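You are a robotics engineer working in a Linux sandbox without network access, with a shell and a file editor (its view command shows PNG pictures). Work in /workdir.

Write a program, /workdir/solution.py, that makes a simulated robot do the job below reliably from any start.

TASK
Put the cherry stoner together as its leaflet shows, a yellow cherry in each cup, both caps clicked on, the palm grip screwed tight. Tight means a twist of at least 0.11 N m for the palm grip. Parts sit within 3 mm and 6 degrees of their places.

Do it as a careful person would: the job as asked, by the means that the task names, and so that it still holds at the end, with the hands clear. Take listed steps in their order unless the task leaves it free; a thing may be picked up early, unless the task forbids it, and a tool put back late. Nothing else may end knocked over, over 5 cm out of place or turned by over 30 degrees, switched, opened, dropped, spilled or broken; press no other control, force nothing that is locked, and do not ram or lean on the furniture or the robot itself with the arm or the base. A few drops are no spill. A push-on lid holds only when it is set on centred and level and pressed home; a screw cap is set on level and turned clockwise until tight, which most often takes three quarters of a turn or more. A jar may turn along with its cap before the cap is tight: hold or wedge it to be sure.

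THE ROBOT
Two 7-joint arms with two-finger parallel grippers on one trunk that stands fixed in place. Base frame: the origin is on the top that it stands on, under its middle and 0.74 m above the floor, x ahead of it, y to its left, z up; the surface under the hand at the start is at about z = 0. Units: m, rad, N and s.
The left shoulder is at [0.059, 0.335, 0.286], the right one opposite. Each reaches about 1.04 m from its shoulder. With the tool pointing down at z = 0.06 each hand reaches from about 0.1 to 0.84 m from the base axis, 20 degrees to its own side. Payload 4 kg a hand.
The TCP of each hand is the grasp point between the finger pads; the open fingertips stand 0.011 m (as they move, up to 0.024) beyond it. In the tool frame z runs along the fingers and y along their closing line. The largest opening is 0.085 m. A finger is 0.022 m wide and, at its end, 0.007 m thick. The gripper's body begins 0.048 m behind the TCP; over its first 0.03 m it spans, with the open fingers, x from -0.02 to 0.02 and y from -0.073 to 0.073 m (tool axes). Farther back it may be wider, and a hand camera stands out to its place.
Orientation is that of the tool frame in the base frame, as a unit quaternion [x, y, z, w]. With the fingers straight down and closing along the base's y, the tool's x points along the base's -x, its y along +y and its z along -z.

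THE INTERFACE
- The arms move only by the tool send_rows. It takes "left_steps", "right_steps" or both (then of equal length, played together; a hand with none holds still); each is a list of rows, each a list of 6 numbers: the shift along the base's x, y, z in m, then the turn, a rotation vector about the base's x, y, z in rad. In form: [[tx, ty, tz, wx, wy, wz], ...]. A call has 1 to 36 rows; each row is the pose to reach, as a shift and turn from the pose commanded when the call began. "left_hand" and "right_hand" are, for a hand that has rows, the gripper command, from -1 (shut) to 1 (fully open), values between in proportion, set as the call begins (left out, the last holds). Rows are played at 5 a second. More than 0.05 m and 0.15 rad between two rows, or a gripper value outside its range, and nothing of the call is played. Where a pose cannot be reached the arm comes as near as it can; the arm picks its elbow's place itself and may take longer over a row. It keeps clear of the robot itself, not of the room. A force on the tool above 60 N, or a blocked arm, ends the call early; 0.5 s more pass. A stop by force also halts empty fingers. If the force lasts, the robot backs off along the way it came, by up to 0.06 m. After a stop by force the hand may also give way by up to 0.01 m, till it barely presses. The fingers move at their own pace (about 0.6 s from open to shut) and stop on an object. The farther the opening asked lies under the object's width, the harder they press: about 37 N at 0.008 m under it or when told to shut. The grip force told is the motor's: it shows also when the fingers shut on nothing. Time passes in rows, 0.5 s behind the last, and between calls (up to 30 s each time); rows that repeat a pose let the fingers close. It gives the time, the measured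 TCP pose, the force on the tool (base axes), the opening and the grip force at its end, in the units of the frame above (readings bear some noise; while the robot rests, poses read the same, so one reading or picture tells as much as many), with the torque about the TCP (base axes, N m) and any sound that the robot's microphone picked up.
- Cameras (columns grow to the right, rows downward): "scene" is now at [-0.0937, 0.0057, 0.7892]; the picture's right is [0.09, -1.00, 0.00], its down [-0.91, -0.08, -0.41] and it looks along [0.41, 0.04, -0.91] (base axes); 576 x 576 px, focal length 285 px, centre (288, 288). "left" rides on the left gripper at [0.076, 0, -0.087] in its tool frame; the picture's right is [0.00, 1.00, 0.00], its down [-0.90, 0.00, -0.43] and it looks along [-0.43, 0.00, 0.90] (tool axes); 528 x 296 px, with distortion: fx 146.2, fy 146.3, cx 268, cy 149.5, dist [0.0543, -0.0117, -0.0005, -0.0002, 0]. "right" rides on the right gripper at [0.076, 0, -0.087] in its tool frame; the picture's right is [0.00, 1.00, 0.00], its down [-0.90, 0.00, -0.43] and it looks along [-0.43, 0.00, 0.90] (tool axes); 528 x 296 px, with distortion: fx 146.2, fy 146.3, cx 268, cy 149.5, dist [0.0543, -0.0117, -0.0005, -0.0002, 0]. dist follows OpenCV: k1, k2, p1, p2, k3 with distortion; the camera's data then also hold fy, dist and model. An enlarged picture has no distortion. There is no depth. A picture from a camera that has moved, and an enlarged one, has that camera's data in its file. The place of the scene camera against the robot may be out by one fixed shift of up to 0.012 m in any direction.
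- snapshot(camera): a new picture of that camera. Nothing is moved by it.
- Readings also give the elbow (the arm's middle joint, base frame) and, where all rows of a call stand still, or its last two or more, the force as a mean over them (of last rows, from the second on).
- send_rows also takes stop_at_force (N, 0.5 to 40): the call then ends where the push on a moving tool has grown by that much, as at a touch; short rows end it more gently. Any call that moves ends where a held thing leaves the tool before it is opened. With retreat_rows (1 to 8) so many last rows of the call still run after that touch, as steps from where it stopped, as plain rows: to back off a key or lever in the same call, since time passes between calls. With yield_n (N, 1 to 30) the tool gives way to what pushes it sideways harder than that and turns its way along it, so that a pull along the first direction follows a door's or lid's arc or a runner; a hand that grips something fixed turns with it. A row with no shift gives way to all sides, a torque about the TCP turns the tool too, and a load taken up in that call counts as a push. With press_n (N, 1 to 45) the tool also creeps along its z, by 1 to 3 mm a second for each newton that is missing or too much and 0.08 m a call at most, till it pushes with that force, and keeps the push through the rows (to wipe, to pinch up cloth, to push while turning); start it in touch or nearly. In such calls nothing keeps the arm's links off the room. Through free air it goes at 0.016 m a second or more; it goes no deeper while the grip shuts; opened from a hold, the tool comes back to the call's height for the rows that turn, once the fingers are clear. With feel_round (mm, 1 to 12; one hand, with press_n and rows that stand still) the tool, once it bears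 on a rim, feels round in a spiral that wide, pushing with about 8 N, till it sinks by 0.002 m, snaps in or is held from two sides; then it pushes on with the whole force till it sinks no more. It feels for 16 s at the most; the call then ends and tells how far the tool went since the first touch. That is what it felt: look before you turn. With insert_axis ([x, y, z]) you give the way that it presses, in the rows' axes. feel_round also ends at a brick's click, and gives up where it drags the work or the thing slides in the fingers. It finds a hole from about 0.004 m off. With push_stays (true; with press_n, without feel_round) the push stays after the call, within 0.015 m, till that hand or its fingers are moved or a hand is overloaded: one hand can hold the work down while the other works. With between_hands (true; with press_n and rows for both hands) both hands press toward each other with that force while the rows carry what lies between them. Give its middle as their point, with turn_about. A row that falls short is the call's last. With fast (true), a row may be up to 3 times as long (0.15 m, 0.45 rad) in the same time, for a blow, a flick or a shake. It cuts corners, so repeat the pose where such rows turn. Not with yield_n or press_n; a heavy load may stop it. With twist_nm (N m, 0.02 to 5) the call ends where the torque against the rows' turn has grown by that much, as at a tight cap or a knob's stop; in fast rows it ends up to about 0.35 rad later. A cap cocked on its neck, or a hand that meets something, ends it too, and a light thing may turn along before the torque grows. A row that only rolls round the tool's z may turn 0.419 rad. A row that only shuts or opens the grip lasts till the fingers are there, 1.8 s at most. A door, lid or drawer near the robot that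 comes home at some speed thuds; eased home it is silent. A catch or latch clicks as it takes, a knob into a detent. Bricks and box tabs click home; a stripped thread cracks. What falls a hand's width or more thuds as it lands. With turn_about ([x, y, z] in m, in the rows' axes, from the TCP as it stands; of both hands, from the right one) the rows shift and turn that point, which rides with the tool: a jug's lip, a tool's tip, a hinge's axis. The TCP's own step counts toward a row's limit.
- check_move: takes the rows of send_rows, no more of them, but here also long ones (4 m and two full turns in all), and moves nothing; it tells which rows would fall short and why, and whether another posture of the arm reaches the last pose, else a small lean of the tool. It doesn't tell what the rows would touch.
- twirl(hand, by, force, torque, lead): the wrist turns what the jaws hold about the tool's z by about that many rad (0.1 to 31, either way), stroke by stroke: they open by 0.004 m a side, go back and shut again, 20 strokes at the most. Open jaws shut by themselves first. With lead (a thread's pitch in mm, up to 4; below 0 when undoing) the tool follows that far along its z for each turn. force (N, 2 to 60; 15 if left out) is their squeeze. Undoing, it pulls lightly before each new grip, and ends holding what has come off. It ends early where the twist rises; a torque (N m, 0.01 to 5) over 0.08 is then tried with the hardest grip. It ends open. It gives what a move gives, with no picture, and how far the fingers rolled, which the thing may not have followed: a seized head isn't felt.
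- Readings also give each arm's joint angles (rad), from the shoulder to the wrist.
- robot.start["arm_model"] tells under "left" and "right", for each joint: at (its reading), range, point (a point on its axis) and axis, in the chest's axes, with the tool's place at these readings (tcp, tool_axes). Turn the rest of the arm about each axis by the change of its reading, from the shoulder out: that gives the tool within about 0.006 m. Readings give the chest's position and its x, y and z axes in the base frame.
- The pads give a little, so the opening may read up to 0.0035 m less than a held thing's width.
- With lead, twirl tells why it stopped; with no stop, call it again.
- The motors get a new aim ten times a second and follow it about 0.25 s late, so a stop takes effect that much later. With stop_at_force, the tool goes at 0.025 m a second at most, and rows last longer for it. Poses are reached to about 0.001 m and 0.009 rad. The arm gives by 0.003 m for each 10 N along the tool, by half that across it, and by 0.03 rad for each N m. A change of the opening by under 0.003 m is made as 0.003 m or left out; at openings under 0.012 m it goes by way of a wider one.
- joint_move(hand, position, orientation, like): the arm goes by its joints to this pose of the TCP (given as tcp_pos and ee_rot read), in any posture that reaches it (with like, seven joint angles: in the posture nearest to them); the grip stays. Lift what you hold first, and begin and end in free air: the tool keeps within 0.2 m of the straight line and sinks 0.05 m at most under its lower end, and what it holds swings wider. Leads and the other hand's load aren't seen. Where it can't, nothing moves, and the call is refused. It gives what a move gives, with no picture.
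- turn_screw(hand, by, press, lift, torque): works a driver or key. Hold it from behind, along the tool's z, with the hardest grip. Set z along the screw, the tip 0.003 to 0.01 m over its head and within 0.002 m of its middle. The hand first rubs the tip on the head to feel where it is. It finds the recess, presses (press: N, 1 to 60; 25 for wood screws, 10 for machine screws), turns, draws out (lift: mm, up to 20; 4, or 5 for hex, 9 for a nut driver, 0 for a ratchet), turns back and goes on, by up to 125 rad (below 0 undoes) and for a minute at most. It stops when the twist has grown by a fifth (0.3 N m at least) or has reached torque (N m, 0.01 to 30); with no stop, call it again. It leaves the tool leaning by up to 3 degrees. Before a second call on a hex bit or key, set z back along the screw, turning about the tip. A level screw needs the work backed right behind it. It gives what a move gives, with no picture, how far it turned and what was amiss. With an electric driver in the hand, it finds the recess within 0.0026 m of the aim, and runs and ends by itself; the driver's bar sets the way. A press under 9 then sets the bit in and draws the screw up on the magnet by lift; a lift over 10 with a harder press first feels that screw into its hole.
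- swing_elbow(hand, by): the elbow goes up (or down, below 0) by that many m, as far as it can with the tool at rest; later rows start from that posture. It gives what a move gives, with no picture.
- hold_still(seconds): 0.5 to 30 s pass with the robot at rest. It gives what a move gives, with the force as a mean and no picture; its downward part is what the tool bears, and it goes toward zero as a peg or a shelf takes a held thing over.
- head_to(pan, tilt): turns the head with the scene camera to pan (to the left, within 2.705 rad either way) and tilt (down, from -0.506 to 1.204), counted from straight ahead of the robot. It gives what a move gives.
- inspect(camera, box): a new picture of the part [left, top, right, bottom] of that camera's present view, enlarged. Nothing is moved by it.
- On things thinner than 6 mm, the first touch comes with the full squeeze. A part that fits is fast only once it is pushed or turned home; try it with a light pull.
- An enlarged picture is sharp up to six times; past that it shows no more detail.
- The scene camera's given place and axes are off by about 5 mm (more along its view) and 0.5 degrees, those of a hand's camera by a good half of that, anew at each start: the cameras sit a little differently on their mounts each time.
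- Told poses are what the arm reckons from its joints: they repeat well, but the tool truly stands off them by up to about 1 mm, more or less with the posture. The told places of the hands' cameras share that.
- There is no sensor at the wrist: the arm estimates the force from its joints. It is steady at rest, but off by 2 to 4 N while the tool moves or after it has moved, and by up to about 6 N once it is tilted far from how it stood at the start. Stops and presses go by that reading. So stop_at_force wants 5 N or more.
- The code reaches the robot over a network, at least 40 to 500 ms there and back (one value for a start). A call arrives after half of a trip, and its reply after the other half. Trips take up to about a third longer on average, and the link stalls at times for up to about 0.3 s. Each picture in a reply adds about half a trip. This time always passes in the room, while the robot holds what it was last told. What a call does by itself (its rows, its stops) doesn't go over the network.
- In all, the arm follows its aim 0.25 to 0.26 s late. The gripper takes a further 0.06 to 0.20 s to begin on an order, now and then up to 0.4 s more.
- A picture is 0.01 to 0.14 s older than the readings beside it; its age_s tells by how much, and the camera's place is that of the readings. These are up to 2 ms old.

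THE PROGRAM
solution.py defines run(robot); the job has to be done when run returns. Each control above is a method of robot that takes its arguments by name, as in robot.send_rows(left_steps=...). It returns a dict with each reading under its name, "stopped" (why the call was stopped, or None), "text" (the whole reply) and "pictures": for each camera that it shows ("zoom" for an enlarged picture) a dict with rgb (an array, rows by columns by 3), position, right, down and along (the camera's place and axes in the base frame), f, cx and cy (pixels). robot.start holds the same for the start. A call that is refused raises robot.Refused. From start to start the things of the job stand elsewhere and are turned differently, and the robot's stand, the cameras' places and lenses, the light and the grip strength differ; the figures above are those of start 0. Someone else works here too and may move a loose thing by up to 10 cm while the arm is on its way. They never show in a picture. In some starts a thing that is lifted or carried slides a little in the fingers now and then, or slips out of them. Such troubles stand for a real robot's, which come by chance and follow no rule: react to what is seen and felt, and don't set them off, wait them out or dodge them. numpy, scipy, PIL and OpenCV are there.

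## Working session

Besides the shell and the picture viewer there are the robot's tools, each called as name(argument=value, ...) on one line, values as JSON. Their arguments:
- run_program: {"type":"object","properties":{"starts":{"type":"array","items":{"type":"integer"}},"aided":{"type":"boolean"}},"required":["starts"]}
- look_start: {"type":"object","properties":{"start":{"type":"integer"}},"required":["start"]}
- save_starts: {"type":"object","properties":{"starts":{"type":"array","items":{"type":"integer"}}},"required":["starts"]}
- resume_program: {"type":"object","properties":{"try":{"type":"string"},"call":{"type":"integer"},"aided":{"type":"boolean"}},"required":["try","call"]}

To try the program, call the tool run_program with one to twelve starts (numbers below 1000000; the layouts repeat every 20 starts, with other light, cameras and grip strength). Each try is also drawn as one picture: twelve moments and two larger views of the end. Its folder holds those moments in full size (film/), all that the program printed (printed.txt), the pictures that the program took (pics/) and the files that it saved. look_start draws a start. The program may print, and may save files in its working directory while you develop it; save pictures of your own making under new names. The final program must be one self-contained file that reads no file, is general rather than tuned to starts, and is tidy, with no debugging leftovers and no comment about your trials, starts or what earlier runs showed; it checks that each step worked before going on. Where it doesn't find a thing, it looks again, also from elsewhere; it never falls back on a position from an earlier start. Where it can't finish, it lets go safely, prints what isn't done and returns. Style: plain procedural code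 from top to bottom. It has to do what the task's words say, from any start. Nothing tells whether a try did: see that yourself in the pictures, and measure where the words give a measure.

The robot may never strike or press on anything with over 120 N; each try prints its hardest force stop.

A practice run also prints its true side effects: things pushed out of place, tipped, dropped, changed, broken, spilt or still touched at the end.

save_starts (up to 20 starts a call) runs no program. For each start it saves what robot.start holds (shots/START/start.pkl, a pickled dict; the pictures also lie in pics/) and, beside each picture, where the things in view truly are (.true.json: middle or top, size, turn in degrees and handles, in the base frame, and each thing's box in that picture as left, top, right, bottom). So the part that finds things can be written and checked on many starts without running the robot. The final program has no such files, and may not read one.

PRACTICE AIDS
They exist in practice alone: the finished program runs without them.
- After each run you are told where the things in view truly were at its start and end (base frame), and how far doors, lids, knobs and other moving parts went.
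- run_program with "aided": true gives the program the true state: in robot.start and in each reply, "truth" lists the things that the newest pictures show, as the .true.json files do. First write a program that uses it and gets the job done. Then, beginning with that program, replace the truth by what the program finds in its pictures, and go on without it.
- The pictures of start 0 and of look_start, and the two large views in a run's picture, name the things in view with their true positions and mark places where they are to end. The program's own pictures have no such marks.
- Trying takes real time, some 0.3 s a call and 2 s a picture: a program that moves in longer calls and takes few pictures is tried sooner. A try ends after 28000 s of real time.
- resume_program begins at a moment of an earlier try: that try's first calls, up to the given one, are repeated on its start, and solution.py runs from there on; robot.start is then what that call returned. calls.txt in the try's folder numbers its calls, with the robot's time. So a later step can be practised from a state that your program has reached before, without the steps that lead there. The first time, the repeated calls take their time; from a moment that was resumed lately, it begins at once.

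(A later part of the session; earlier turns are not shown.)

```bash
cd /workdir; D=$(ls -d runs/* | tail -1); echo $D; cut -c1-300 $D/log.txt | sed 's/  */ /g'
```

```text
runs/008_start7
[0 0] left [ 0.059 0.29 -0.515 1.48 0.143 1.41 2.564] [ 0.0082 0.2823 -0.5854 1.4956 0.1566 1.4107 2.5433] 0.20423726249872773
[0 0] right [ 0.012 0.367 -0.695 1.407 0.234 1.452 2.44 ] [-0.0334 0.3578 -0.7584 1.4258 0.2436 1.4558 2.4204] 0.31814676567398675
[0 4] park True [-0.716 -0.04 0.361 1.534 0.014 1.639 2.648] [-2.649 0.202 -1.8474 1.5255 0.1971 1.666 2.3868] 0.044632750288438355
[0 8] park True [-0.86 -0.03 0.222 1.525 0.01 1.642 2.656] [-2.6258 0.2017 -1.8286 1.5211 0.2019 1.6704 2.3861] 0.030545442886177887
[0 12] left [322.9, -1.6, 220.0] True True sw -1.30 [-1.459 -0.991 -1.4 1.684 -0.972 1.651 -0.182] [ 0.37 0.44 -0.77 1.71 0.34 1.12 -1.49]
[0 17] left [358.0, 0.0, 220.0] True True sw -0.85 [-1.595 -0.733 -1.813 1.618 -0.724 1.377 1.443] [ 0.36 0.48 -0.71 1.64 0.34 1.14 0.42]
[0 20] left [290.3, 364.3, 220.0] True True sw 0.01 [-1.524 0.007 -0.834 2.262 -0.443 1.04 2.108] [-2.2 0.26 -1.77 2.29 -0.19 0.92 1.7 ]
[0 22] left [358.0, 0.0, 220.0] True True sw -0.83 [-1.597 -0.717 -1.834 1.62 -0.705 1.358 1.428] [ 0.36 0.48 -0.71 1.64 0.34 1.14 0.42]
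[0 28] left [247.9, -134.4, 220.0] True True sw -0.99 [-1.34 -0.862 -1.796 1.414 -0.831 1.503 -1.283] [ 0.83 0.58 -0.6 1.44 0.33 1.22 -2.25]
[0 30] left [358.0, 0.0, 220.0] True True sw -1.06 [-1.562 -0.855 -1.623 1.618 -0.86 1.499 -1.578] [ 0.36 0.48 -0.71 1.64 0.34 1.14 -2.73]
[0 36] left [449.0, 389.5, 220.0] False True sw -0.49 [-3.058 -0.593 -2.334 1.583 -0.586 1.543 2.829] [-0.78 0.55 -0.64 1.6 -0.01 1.31 2.16]
[0 39] left [358.0, 0.0, 220.0] True True sw -0.52 [-1.756 -0.548 -2.213 1.618 -0.461 1.213 1.208] [ 0.36 0.48 -0.71 1.64 0.34 1.14 0.42]
[0 42] left [283.9, 20.6, 220.0] True True sw -0.27 [-2.143 -0.515 -2.683 1.588 -0.4 1.468 2.801] [ 0.34 0.55 -0.64 1.6 0.02 1.36 2.28]
[0 45] left [358.0, 0.0, 220.0] True True sw -0.53 [-1.754 -0.55 -2.203 1.618 -0.468 1.218 1.22 ] [ 0.36 0.48 -0.71 1.64 0.34 1.14 0.42]
[0 47] left [411.6, -25.1, 220.0] True True sw -0.46 [-1.983 -0.607 -2.431 1.426 -0.405 1.258 1.955] [ 0.43 0.58 -0.6 1.45 0.33 1.22 1.3 ]
[0 54] left [358.0, 0.0, 220.0] False True sw -1.21 [-1.555 -0.951 -1.499 1.62 -0.948 1.599 -1.51 ] [ 0.36 0.48 -0.71 1.64 0.34 1.14 -2.73]
[0 56] left [257.6, 288.0, 220.0] True True sw -0.79 [-1.442 -0.541 -1.033 2.274 -0.492 1.208 -0.782] [-1.77 0.28 -2.23 2.3 0.26 1.03 -2.07]
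[0 58] left [358.0, 0.0, 220.0] True True sw -1.20 [-1.559 -0.948 -1.511 1.611 -0.939 1.597 -1.518] [ 0.36 0.48 -0.71 1.64 0.34 1.14 -2.73]
[0 65] left [303.1, 14.3, 220.0] False True sw -0.32 [-1.988 -0.358 -2.346 1.916 -0.73 1.143 2.051] [-0.08 0.38 -0.91 1.94 -0.11 0.85 1.35]
[0 66] left [358.0, 0.0, 220.0] True True sw -0.56 [-1.731 -0.565 -2.157 1.618 -0.494 1.23 1.246] [ 0.36 0.48 -0.71 1.64 0.34 1.14 0.42]
[0 71] jump True [-2.484 0.22 -1.667 1.492 0.22 1.665 2.403] 0.36288803013570026
[0 75] right [424.5, -92.2, 220.0] True True sw -1.23 [-1.798 -0.955 -1.471 1.648 -0.948 1.607 0.061] [ 0.08 0.46 -0.73 1.67 0.34 1.13 -1.19]
[0 78] right [358.0, 0.0, 220.0] True True sw -1.45 [-1.576 -1.096 -1.321 1.613 -1.07 1.77 -1.41 ] [ 0.36 0.48 -0.71 1.64 0.34 1.14 -2.73]
[0 79] right [432.1, -103.0, 220.0] True True sw -1.34 [-1.845 -1.026 -1.395 1.639 -1.009 1.693 -1.098] [ 0.05 0.46 -0.73 1.67 0.34 1.13 -2.39]
[0 85] right [358.0, 0.0, 220.0] True True sw -0.69 [-1.655 -0.634 -1.995 1.618 -0.599 1.286 1.333] [ 0.36 0.48 -0.71 1.64 0.34 1.14 0.42]
[0 87] right [348.9, -362.6, 220.0] True True sw -0.01 [-1.447 -0.009 -0.888 2.276 -0.548 0.833 1.644] [-2.08 0.26 -1.81 2.3 -0.14 0.69 1.11]
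[0 90] right [358.0, 0.0, 220.0] True True sw -0.70 [-1.649 -0.644 -1.984 1.611 -0.599 1.295 1.335] [ 0.36 0.48 -0.71 1.64 0.34 1.14 0.42]
[0 94] right [402.3, -389.7, 220.0] True True sw -0.86 [-2.354 -0.656 -1.559 1.916 -0.684 1.309 0.738] [-0.99 0.33 -1.05 1.94 0.33 1.06 -0.47]
[0 98] right [358.0, 0.0, 220.0] True True sw -0.69 [-1.653 -0.635 -1.99 1.621 -0.602 1.285 1.339] [ 0.36 0.48 -0.71 1.64 0.34 1.14 0.42]
[0 101] right [193.1, -146.4, 220.0] True True sw 0.11 [-1.08 0.122 -2.051 2.225 0.129 0.974 1.738] [-0.81 0.26 -2. 2.25 0.28 1.02 1.43]
[0 108] right [358.0, 0.0, 220.0] False True sw -1.27 [-1.559 -0.988 -1.454 1.614 -0.977 1.641 -1.485] [ 0.36 0.48 -0.71 1.64 0.34 1.14 -2.73]
[0 111] right [279.5, -361.0, 220.0] True True sw -0.17 [-1.258 -0.138 -0.969 2.232 -0.133 0.997 0.784] [-1.94 0.26 -2.05 2.26 0.27 1.03 0.15]
[0 115] right [358.0, 0.0, 220.0] True True sw -1.25 [-1.56 -0.974 -1.477 1.613 -0.967 1.628 -1.496] [ 0.36 0.48 -0.71 1.64 0.34 1.14 -2.73]
[0 120] right [296.8, 7.6, 220.0] True True sw -0.36 [-1.578 -0.307 -2.059 2.053 -0.819 0.876 1.511] [-0.15 0.32 -1.13 2.07 0.11 0.59 0.53]
[0 122] right [358.0, 0.0, 220.0] True True sw -0.65 [-1.674 -0.614 -2.037 1.618 -0.567 1.271 1.307] [ 0.36 0.48 -0.71 1.64 0.34 1.14 0.42]
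[0 127] right [305.1, -154.7, 220.0] True True sw -1.24 [-1.518 -0.887 -1.211 2.04 -0.813 1.532 -0.668] [-0.48 0.28 -1.34 2.07 0.32 1.03 -2.21]
[0 128] right [358.0, 0.0, 220.0] True True sw -1.46 [-1.581 -1.107 -1.312 1.607 -1.075 1.784 -1.407] [ 0.36 0.48 -0.71 1.64 0.34 1.14 -2.73]
[0 140] jump True [-2.475 0.223 -1.665 1.491 0.223 1.669 2.405] 0.3659930089625939
```

```bash
cd /workdir && ls -la . src dev runs && cat src/10_head.py src/20_arm.py dev/shim.py
```

```text
.:
total 64
drwxr-xr-x  8 agent agent  4096 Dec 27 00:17 .
drwxr-xr-x 22 root  root   4096 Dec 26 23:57 ..
-rw-r--r--  1 agent agent   666 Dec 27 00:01 crop.py
drwxr-xr-x  2 agent agent  4096 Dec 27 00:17 dev
-rw-r--r--  1 agent agent   836 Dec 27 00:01 lay.py
-rw-r--r--  1 agent agent   695 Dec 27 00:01 mont.py
drwxr-xr-x  2 agent agent  4096 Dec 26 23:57 pics
-rw-r--r--  1 agent agent   728 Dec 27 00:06 pk.py
drwxr-xr-x  9 agent agent  4096 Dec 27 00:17 runs
drwxr-xr-x 22 agent agent  4096 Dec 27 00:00 shots
-rw-r--r--  1 agent agent 10413 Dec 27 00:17 solution.py
drwxr-xr-x  2 agent agent  4096 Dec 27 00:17 src
drwxr-xr-x  3 agent agent  4096 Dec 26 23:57 start0

dev:
total 64
drwxr-xr-x 2 agent agent 4096 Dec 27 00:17 .
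drwxr-xr-x 8 agent agent 4096 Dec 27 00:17 ..
-rw-r--r-- 1 agent agent 3174 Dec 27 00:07 cal0.py
-rw-r--r-- 1 agent agent 3509 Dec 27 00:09 cal1.py
-rw-r--r-- 1 agent agent 3792 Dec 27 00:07 dims.py
-rw-r--r-- 1 agent agent 1320 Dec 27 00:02 e1.py
-rw-r--r-- 1 agent agent 1448 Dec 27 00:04 e2.py
-rw-r--r-- 1 agent agent 1358 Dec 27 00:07 e3.py
-rw-r--r-- 1 agent agent 1864 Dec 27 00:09 e4.py
-rw-r--r-- 1 agent agent 4320 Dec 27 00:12 e5.py
-rw-r--r-- 1 agent agent  989 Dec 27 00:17 e6.py
-rw-r--r-- 1 agent agent 2788 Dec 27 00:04 lib0.py
-rw-r--r-- 1 agent agent  184 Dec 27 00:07 m0.npy
-rw-r--r-- 1 agent agent  192 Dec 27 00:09 m1.npy
-rw-r--r-- 1 agent agent  593 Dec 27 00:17 shim.py

runs:
total 36
drwxr-xr-x 9 agent agent 4096 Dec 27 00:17 .
drwxr-xr-x 8 agent agent 4096 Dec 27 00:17 ..
drwxr-xr-x 4 agent agent 4096 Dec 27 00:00 002_start0
drwxr-xr-x 4 agent agent 4096 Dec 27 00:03 003_start0
drwxr-xr-x 4 agent agent 4096 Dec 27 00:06 004_start0
drwxr-xr-x 4 agent agent 4096 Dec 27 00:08 005_start7
drwxr-xr-x 4 agent agent 4096 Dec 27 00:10 006_start7
drwxr-xr-x 4 agent agent 4096 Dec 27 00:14 007_start7
drwxr-xr-x 4 agent agent 4096 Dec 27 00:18 008_start7

src:
total 20
drwxr-xr-x 2 agent agent 4096 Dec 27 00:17 .
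drwxr-xr-x 8 agent agent 4096 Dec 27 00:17 ..
-rw-r--r-- 1 agent agent 2415 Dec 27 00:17 10_head.py
-rw-r--r-- 1 agent agent 6416 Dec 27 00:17 20_arm.py
"""Puts the cherry stoner together: tray, cup plate, cherries, springs, punch bar, caps, palm grip.

Lengths are in metres and poses are 4x4 matrices in the robot's base frame. A part's own frame has
its origin in the middle of its underside, z up and, for a long part, x along it.
"""
import itertools
from types import SimpleNamespace

import cv2
import numpy as np
from scipy import ndimage
from scipy.optimize import least_squares
from scipy.spatial.transform import Rotation

HANDS = ("left", "right")
SIDE = {"left": 1, "right": -1}
OTHER = {"left": "right", "right": "left"}
UP = np.array([0.0, 0.0, 1.0])

# The arms: shoulder of the left one, link lengths, joint limits, and the hand camera's mount.
SHOULDER = np.array([0.06, 0.33, 0.286])
UPPER_ARM, FOREARM, WRIST_TO_TCP = 0.421, 0.3144, 0.3095
JOINT_LIMITS = np.array([3.054, 2.199, 3.054, 2.531, 3.054, 2.042, 3.054])
CAMERA_IN_TOOL = np.array([[0.0, -0.9021, -0.4315, 0.076],
                           [1.0, 0.0, 0.0, 0.0],
                           [0.0, -0.4315, 0.9021, -0.087],
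                           [0.0, 0.0, 0.0, 1.0]])

# What the program knows at any moment.
S = SimpleNamespace()


class Setback(Exception):
    """A step did not work out; the caller may try it again."""


# ---------------------------------------------------------------- poses

def shift(x=0.0, y=0.0, z=0.0):
    pose = np.eye(4)
    pose[:3, 3] = x, y, z
    return pose


def turn(x=0.0, y=0.0, z=0.0):
    """The pose that turns by a rotation vector."""
    pose = np.eye(4)
    pose[:3, :3] = cv2.Rodrigues(np.array([x, y, z], float))[0]
    return pose


def flat_pose(x, y, z=0.0, yaw=0.0):
    return shift(x, y, z) @ turn(z=yaw)


def tool_pose(place, yaw=0.0, lean=0.0):
    """Fingers down; at yaw 0 the camera faces the robot, and a positive lean raises it."""
    return shift(*place) @ turn(z=yaw) @ turn(y=np.pi + lean)


def inverse(pose):
    return np.linalg.inv(pose)


def apply(pose, points):
    return np.asarray(points, float) @ pose[:3, :3].T + pose[:3, 3]


def rotation_between(first, second):
    return Rotation.from_matrix(second[:3, :3] @ first[:3, :3].T).as_rotvec()


def distance(first, second):
    return np.linalg.norm(first[:3, 3] - second[:3, 3])


def yaw_of(pose):
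    return np.arctan2(pose[1, 0], pose[0, 0])


def unit(vectors):
    return vectors / np.maximum(np.linalg.norm(vectors, axis=-1, keepdims=True), 1e-12)


# ---------------------------------------------------------------- kinematics

def zyz_angles(frames):
    return (np.arctan2(frames[..., 1, 2], frames[..., 0, 2]),
            np.arccos(np.clip(frames[..., 2, 2], -1, 1)),
            np.arctan2(frames[..., 2, 1], -frames[..., 2, 0]))


def postures(hand, poses, swivel=0.35):
    """Approximate joint angles for tool poses, with the elbow swung outward from straight up."""
    mirror = np.diag([1.0, SIDE[hand], 1.0, 1.0])
    poses = mirror @ np.asarray(poses) @ mirror
    span = poses[..., :3, 3] - WRIST_TO_TCP * poses[..., :3, 2] - SHOULDER
    length = np.linalg.norm(span, axis=-1, keepdims=True)
    along = span / length
    outward = unit(np.cross(UP, along))
    height = np.cos(swivel) * np.cross(along, outward) + np.sin(swivel) * outward
    cosine = np.clip((UPPER_ARM**2 + length**2 - FOREARM**2) / (2 * UPPER_ARM * length), -1, 1)
    upper = cosine * along + np.sqrt(1 - cosine**2) * height
    fore = unit(span - UPPER_ARM * upper)
    hinge = np.cross(height, along)
    q1, q2, q3 = zyz_angles(np.stack([np.cross(hinge, upper), hinge, upper], -1))
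    q4 = np.arccos(np.clip((upper * fore).sum(-1), -1, 1))
    wrist = np.stack([np.cross(hinge, fore), hinge, fore], -2) @ poses[..., :3, :3]
    q5, q6, q7 = zyz_angles(wrist)
    return np.stack([-q1, q2, q3, q4, q5, q6, (q7 + 2 * np.pi) % (2 * np.pi) - np.pi], -1)


def strain(hand, poses):
    """How awkward tool poses are for an arm: 0 when easy, infinite when out of reach."""
    angles = postures(hand, poses)
    room = JOINT_LIMITS - np.abs(angles)
    room[..., [0, 2]] = 1.0
    room[..., 3] = np.minimum(room[..., 3] + 0.02, angles[..., 3] - 0.45)
    room[..., 6] -= 0.25
    cost = (np.clip(1 - room / 0.45, 0, None)**2).sum(-1)
    return np.where(room.min(-1) > 0.04, cost, np.inf)


def glide(hand, first, second):
    """Poses a row apart from one pose to the next, rolling the way that the wrist has room for."""
    axis = np.cross(first[:3, 2], second[:3, 2])
    swing = unit(axis) * np.arctan2(np.linalg.norm(axis), first[:3, 2] @ second[:3, 2])
    roll = yaw_of(inverse(turn(*swing) @ first) @ second)
    if abs(roll) > 0.8 or distance(first, second) > 0.15:
        here = distance(first, tool(hand)) < 0.005 and np.linalg.norm(rotation_between(first, tool(hand))) < 0.05
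        begin = joints(hand)[6] if here else postures(hand, first)[6]
        wanted = SIDE[hand] * (postures(hand, second)[6] - begin)
        roll += 2 * np.pi * np.round((wanted - roll) / (2 * np.pi))
    count = int(np.ceil(max(distance(first, second) / 0.045, np.hypot(roll, np.linalg.norm(swing)) / 0.14, 1)))
    poses = []
    for part in np.arange(1, count + 1) / count:
        pose = turn(*swing * part) @ first @ turn(z=roll * part)
        pose[:3, 3] = first[:3, 3] + part * (second[:3, 3] - first[:3, 3])
        poses.append(pose)
    return poses


def trace(hand, stops):
    return [pose for pair in zip(stops, stops[1:]) for pose in glide(hand, *pair)]


# ---------------------------------------------------------------- moving

def command(name, **arguments):
    reply = getattr(S.robot, name)(**arguments)
    if "left_tcp_pos" in reply:
        S.reading = reply
    return reply


def tool(hand):
    pose = shift(*S.reading[hand + "_tcp_pos"])
    pose[:3, :3] = Rotation.from_quat(S.reading[hand + "_ee_rot"]).as_matrix()
    return pose


def joints(hand):
    return np.array(S.reading[hand + "_joint angles"])


def opening(hand):
    return S.reading[hand + "_finger_gap"]


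def tip_depth(gap):
    """How far the fingertips stand beyond the TCP."""
    return 0.024 - 0.013 * ((gap - 0.01) / 0.075)**2


def rows_for(hand, poses):
    aim = S.aim[hand]
    return [np.r_[pose[:3, 3] - aim[:3, 3], rotation_between(aim, pose)].tolist() for pose in poses]


def forget_aim(hand):
    """The commanded pose is not told; after a stop it is taken from the readings again."""
    S.aim[hand], S.aim_count[hand] = tool(hand), 1


def settle_aim(hand, pose):
    """Averages the readings of free moves into the commanded pose."""
    if distance(pose, tool(hand)) > 0.002:
        forget_aim(hand)
        return
    S.aim_count[hand] += 1
    share = 1 / S.aim_count[hand]
    aim = turn(*share * rotation_between(pose, tool(hand))) @ pose
    aim[:3, 3] = pose[:3, 3] + share * (tool(hand)[:3, 3] - pose[:3, 3])
    S.aim[hand] = aim


def play(paths, gap=None, **options):
    """Plays a list of poses for each given hand; tells whether all of them arrived."""
    count = max(len(poses) for poses in paths.values())
    paths = {hand: poses + poses[-1:] * (count - len(poses)) for hand, poses in paths.items()}
    for begin in range(0, count, 36):
        arguments = {hand + "_steps": rows_for(hand, poses[begin:begin + 36]) for hand, poses in paths.items()}
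        if gap is not None:
            arguments.update({hand + "_hand": float(np.clip(gap / 0.0425 - 1, -1, 1)) for hand in paths})
        reply = command("send_rows", **arguments, **options)
        short = any("out of reach" in key for key in reply)
        for hand, poses in paths.items():
            if short or reply["stopped"] or "press_n" in options:
                forget_aim(hand)
            else:
                settle_aim(hand, poses[begin:begin + 36][-1])
        if short or reply["stopped"]:
            return False
    return True


def move(hand, *stops, **options):
    return play({hand: trace(hand, [S.aim[hand], *stops])}, **options)


def set_gap(hand, gap):
    play({hand: [S.aim[hand]]}, gap=gap)


def arm_follows(hand, stops):
    """Asks the robot whether the arm can go through these poses from where it is."""
    poses = trace(hand, [S.aim[hand], *stops])
    poses = poses[::-1][::len(poses) // 36 + 1][::-1]
    try:
        reply = command("check_move", **{hand + "_steps": rows_for(hand, poses)})
    except S.robot.Refused:
        return False
    return not any("would fall short" in key for key in reply)


def jump(hand, pose):
    """Goes by the joints to a pose high above the table, into the arm's usual posture."""
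    try:
        command("joint_move", hand=hand, position=pose[:3, 3].tolist(),
                orientation=Rotation.from_matrix(pose[:3, :3]).as_quat().tolist(),
                like=postures(hand, pose).tolist())
    except S.robot.Refused:
        return False
    forget_aim(hand)
    return distance(pose, tool(hand)) < 0.005


import builtins, pickle, time
np.set_printoptions(precision=4, suppress=True, linewidth=200)
LOG = open('log.txt', 'w')
def log(*a):
    builtins.print('[%d %.0f]' % (getattr(S, 'ncalls', 0), S.reading.get('clock', 0)), *a, file=LOG, flush=True)
def mm(p): return np.round(np.asarray(p) * 1000, 1).tolist()
def swivel(hand):
    m = np.array([1, SIDE[hand], 1]); T = tool(hand)
    span = (T[:3, 3] - WRIST_TO_TCP * T[:3, 2]) * m - SHOULDER; a = unit(span); o = unit(np.cross(UP, a))
    e = np.array(S.reading[hand + '_elbow']) * m - SHOULDER
    return np.arctan2(e @ o, e @ np.cross(a, o))
```

```bash
cd /workdir && cat dev/lib0.py dev/cal1.py pk.py mont.py lay.py
```

```text
import time, pickle
import numpy as np, cv2
from scipy.spatial.transform import Rotation as Rot
np.set_printoptions(precision=4, suppress=True, linewidth=200)
S={}
def call(name, **kw):
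    t=time.time()
    r=getattr(S['robot'],name)(**kw)
    if 'left_tcp_pos' in r: S['r']=r
    S['dt']=time.time()-t
    return r
def pose(h):
    r=S['r']; return np.array(r[h+'_tcp_pos']), Rot.from_quat(r[h+'_ee_rot']).as_matrix()
def down(yaw=0, tilt=0, roll=0):
    return Rot.from_euler('z',yaw,degrees=True).as_matrix()@np.diag([-1.,1,-1])@Rot.from_euler('yx',[tilt,roll],degrees=True).as_matrix()
def move(h,p,R=None,step=0.04,hold=0,grip=None,**kw):
    p0,R0=pose(h)
    if R is None: R=R0
    d=np.array(p)-p0; w=Rot.from_matrix(R@R0.T).as_rotvec()
    n=max(1,int(np.ceil(max(np.linalg.norm(d)/step,np.linalg.norm(w)/0.13))))
    rows=[list(map(float,np.r_[d,w]*k/n)) for k in range(1,n+1)]
    rows+= [rows[-1]]*hold
    if grip is not None: kw[h+'_hand']=float(np.clip(grip/0.085*2-1,-1,1))
    r=call('send_rows',**{h+'_steps':rows},**kw)
    p1,R1=pose(h)
    print('move',h,np.array(p),'err',(p1-p)*1000,Rot.from_matrix(R1@R.T).as_rotvec()*1000,'F',r[h+'_contact_force'],'gap',r[h+'_finger_gap'],r['stopped'],'t',r['clock'],list(r.get('pictures',{})))
    return r
def proj(c,P):
    Q=np.array(P)-c['position']; z=Q@c['along']
    x=Q@c['right']/z; y=Q@c['down']/z
    if 'dist' in c:
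        k1,k2,p1,p2,k3=c['dist']; r2=x*x+y*y; g=1+k1*r2+k2*r2*r2
        x,y=x*g,y*g
    return c['cx']+c['f']*x, c['cy']+c.get('fy',c['f'])*y
import builtins
LOG=open('log.txt','w')
def print(*a,**k): builtins.print(*a,file=LOG,flush=True,**k)
PICS={}
MR=np.array([[0,1,0],[-0.9021,0,-0.4315],[-0.4315,0,0.9021]])
def rawcam(h):
    c=dict(S['robot'].start['pictures'][h])
    if h=='scene': return S.get('scene',c)
    p,R=pose(h); c['position']=p+R@[0.076,0,-0.087]
    c['right'],c['down'],c['along']=MR@R.T
    return c
def zoom(h,P,rad,name):
    c=rawcam(h); P=np.array(P)
    pts=P+np.array([[i,j,k] for i in(-1,1) for j in (-1,1) for k in(-1,1)])*np.array(rad)
    u,v=proj(c,pts); H,W=c['rgb'].shape[:2]
    box=[int(max(0,u.min())),int(max(0,v.min())),int(min(W,u.max()+1)),int(min(H,v.max()+1))]
    r=call('inspect',camera=h,box=box); z=r['pictures']['zoom']
    z['cam']=h
    if h!='scene': z['tool']=pose(h)
    PICS[name]=z; pickle.dump(PICS,open('pics.pkl','wb'))
    return z
def view(h,P,dist,yaw,tilt=0,roll=0,ang=0):
    # puts P on the camera's line of sight, ang degrees above the axis
    R=down(yaw,tilt,roll); a=np.radians(25.56-ang)
    cam=np.array(P)-R@np.array([-np.sin(a),0,np.cos(a)])*dist
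    p=cam-R@[0.076,0,-0.087]
    p0=pose(h)[0]; z=max(p0[2],p[2],0.2)
    if z>p0[2]+0.01: move(h,[p0[0],p0[1],z])
    move(h,[p[0],p[1],z],R)
    if z>p[2]+0.002: move(h,p,R)
import pickle,sys,time,itertools
import numpy as np, cv2
from scipy.optimize import least_squares
from scipy.spatial.transform import Rotation as Rot
np.set_printoptions(precision=3,suppress=True,linewidth=200)
P=pickle.load(open('runs/005_start7/pics.pkl','rb'))
def cam(p,m):
    A=np.array([p['right'],p['down'],p['along']]).T
    u,_,vt=np.linalg.svd(A); A=u@vt
    return p['position']+A@m[:3], A@Rot.from_rotvec(m[3:6]).as_matrix()
def proj(p,m,X):
    c,A=cam(p,m); Q=(X-c)@A; f=p['f']*(1+m[7])
    return np.stack([p['cx']+f*Q[...,0]/Q[...,2],p['cy']+f*Q[...,1]/Q[...,2]],-1)
def back(p,m,uv,z=0):
    c,A=cam(p,m); f=p['f']*(1+m[7]); d=np.c_[(uv[:,0]-p['cx'])/f,(uv[:,1]-p['cy'])/f,np.ones(len(uv))]@A.T
    return c+d*((z-c[2])/d[:,2])[:,None]
res=0.0008
xs=np.arange(0.05,0.5,res); ys=np.arange(-0.45,0.05,res)
G=np.stack([*np.meshgrid(xs,ys,indexing='ij'),np.zeros((len(xs),len(ys)))],-1)
def flat(p,m,z=0):
    uv=proj(p,m,G+[0,0,z]).astype(np.float32)-0.5
    im=cv2.remap(p['rgb'].astype(np.float32),uv[...,0],uv[...,1],cv2.INTER_LINEAR)
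    ok=(im[...,0]>im[...,2]*1.35)&(im[...,0]>70)&(im[...,1]>0.62*im[...,0])
    g=np.log(im[...,1]+im[...,2]+10)
    h=cv2.GaussianBlur(g,(0,0),1.0)-cv2.GaussianBlur(g,(0,0),3)
    ok&=np.abs(h)<0.05
    ok=cv2.erode(ok.astype(np.uint8),np.ones((13,13),np.uint8))>0
    return h,ok
def calib(names,free,verbose=False):
  m=np.zeros(8)
  for it in range(3):
    F={n:flat(P[n],m,m[6]) for n in names}
    M=[]
    for a,b in itertools.combinations(names,2):
        (ha,oa),(hb,ob)=F[a],F[b]; W=20; r=14 if it==0 else 4; L=[]; Ws=[]
        for i in range(W+r,len(xs)-W-r,20):
            for j in range(W+r,len(ys)-W-r,20):
                if oa[i-W:i+W,j-W:j+W].mean()<0.98 or ob[i-W:i+W,j-W:j+W].mean()<0.98: continue
                C=cv2.matchTemplate(hb[i-W-r:i+W+r,j-W-r:j+W+r],ha[i-W:i+W,j-W:j+W],cv2.TM_CCOEFF_NORMED)
                k,l=np.unravel_index(C.argmax(),C.shape)
                if not(0<k<2*r and 0<l<2*r) or C[k,l]<0.6: continue
                g=np.array([C[k+1,l]-C[k-1,l],C[k,l+1]-C[k,l-1]])/2
                x=(C[k+1,l+1]+C[k-1,l-1]-C[k+1,l-1]-C[k-1,l+1])/4
                H=-np.array([[C[k+1,l]+C[k-1,l]-2*C[k,l],x],[x,C[k,l+1]+C[k,l-1]-2*C[k,l]]])
                if np.linalg.eigvalsh(H)[0]<=0.001: continue
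                d=np.linalg.solve(H,g)+[k-r,l-r]
                L.append([*(G[i,j]+[0,0,m[6]]),*(G[i,j]+[d[0]*res,d[1]*res,m[6]])]); Ws.append(np.linalg.cholesky(np.linalg.inv(np.linalg.inv(H)/20+np.eye(2))))
        if len(L)>3:
            L=np.array(L); M.append((a,b,proj(P[a],m,L[:,:3]),proj(P[b],m,L[:,3:6]),np.array(Ws)))
    def f(m): return np.concatenate([np.einsum('ni,nij->nj',(back(P[a],m,ua,m[6])-back(P[b],m,ub,m[6]))[:,:2],w).ravel()*1000 for a,b,ua,ub,w in M]+[m[:3]/0.003,m[3:6]/0.005,m[6:7]/0.001,m[7:]/(0.01 if free else 1e-6)])
    m=least_squares(f,m,loss='soft_l1',f_scale=0.3,x_scale=0.001).x
  print(names,m*1000, np.median(np.abs(f(m))))
  if verbose:
   for a,b,ua,ub,L in M:
    d=(back(P[a],m,ua,m[6])-back(P[b],m,ub,m[6]))[:,:2]*1000
    print(a,b,len(L),np.median(d,0),np.median(np.abs(d-np.median(d,0)),0))
  return m
if __name__=='__main__':
    m=calib([f'cal{i}' for i in range(8)],False,True)
    calib([f'cal{i}' for i in range(8)],True)
    calib([f'cas{i}' for i in range(8)],False)
    calib([f'cas{i}' for i in range(8)],True)
    for s in ([0,1,2,3],[0,3,4],[1,2,5],[0,2,4],[0,1,4,5],[0,1,2,3,4,5],[0,2,4,7]): calib([f'cal{i}' for i in s],False)
    np.save('dev/m1.npy',m)
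import pickle,sys,re
from PIL import Image, ImageDraw
def sheet(items,out,cols=3,scale=1.0):
    ims=[]
    for n,a in items:
        i=Image.fromarray(a); i=i.resize((int(i.width*scale),int(i.height*scale)),Image.LANCZOS)
        ImageDraw.Draw(i).text((3,3),n,fill=(255,0,255)); ims.append(i)
    w=max(i.width for i in ims); h=max(i.height for i in ims)
    M=Image.new('RGB',(w*cols,h*((len(ims)+cols-1)//cols)))
    for k,i in enumerate(ims): M.paste(i,((k%cols)*w,(k//cols)*h))
    M.save(out)
if __name__=='__main__':
    P=pickle.load(open(sys.argv[1]+'/pics.pkl','rb'))
    sheet([(n,p['rgb']) for n,p in P.items() if re.match(sys.argv[2],n)],'/tmp/a.png',int(sys.argv[3]),float(sys.argv[4]) if len(sys.argv)>4 else 1)
import sys
from PIL import Image, ImageDraw
def mont(files, out, cols=2, scale=1.0, label=True):
    ims=[Image.open(f).convert('RGB') for f in files]
    ims=[i.resize((int(i.width*scale),int(i.height*scale)),Image.LANCZOS) for i in ims]
    w=max(i.width for i in ims); h=max(i.height for i in ims)
    rows=(len(ims)+cols-1)//cols
    M=Image.new('RGB',(w*cols,h*rows))
    for k,i in enumerate(ims):
        if label:
            ImageDraw.Draw(i).text((3,3),'/'.join(files[k].split('/')[-3:]).replace('pics/',''),fill=(255,0,255))
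        M.paste(i,((k%cols)*w,(k//cols)*h))
    M.save(out)
if __name__=='__main__':
    mont(sys.argv[4:], sys.argv[1], int(sys.argv[2]), float(sys.argv[3]))
import json,pickle,glob
import numpy as np
for s in range(20):
    T={}
    seen=[]
    for c in ('scene','left','right'):
        for t in json.load(open(f'shots/{s}/pics/000_{c}.true.json'))['things']:
            k=(t['name'],tuple(t['centre']))
            if k not in T: T[k]=t; t['cams']=c[0]
            else: T[k]['cams']+=c[0]
    st=pickle.load(open(f'shots/{s}/start.pkl','rb'))
    print('---',s, st['left_tcp_pos'], st['right_tcp_pos'], st['head pan, tilt'], st['chest position'])
    from collections import defaultdict
    D=defaultdict(list)
    for (n,_),t in T.items(): D[n].append(t)
    for n,L in D.items():
        print('  ',n, L[0]['size'], ' | '.join('%d,%d,%d y%d%s'%(*[round(v*1000) for v in t['centre']],t['yaw'],(' T%d'%t['tilt'] if t['tilt'] else '')+('' if 's' in t['cams'] else ' NOSCENE')) for t in L))
```

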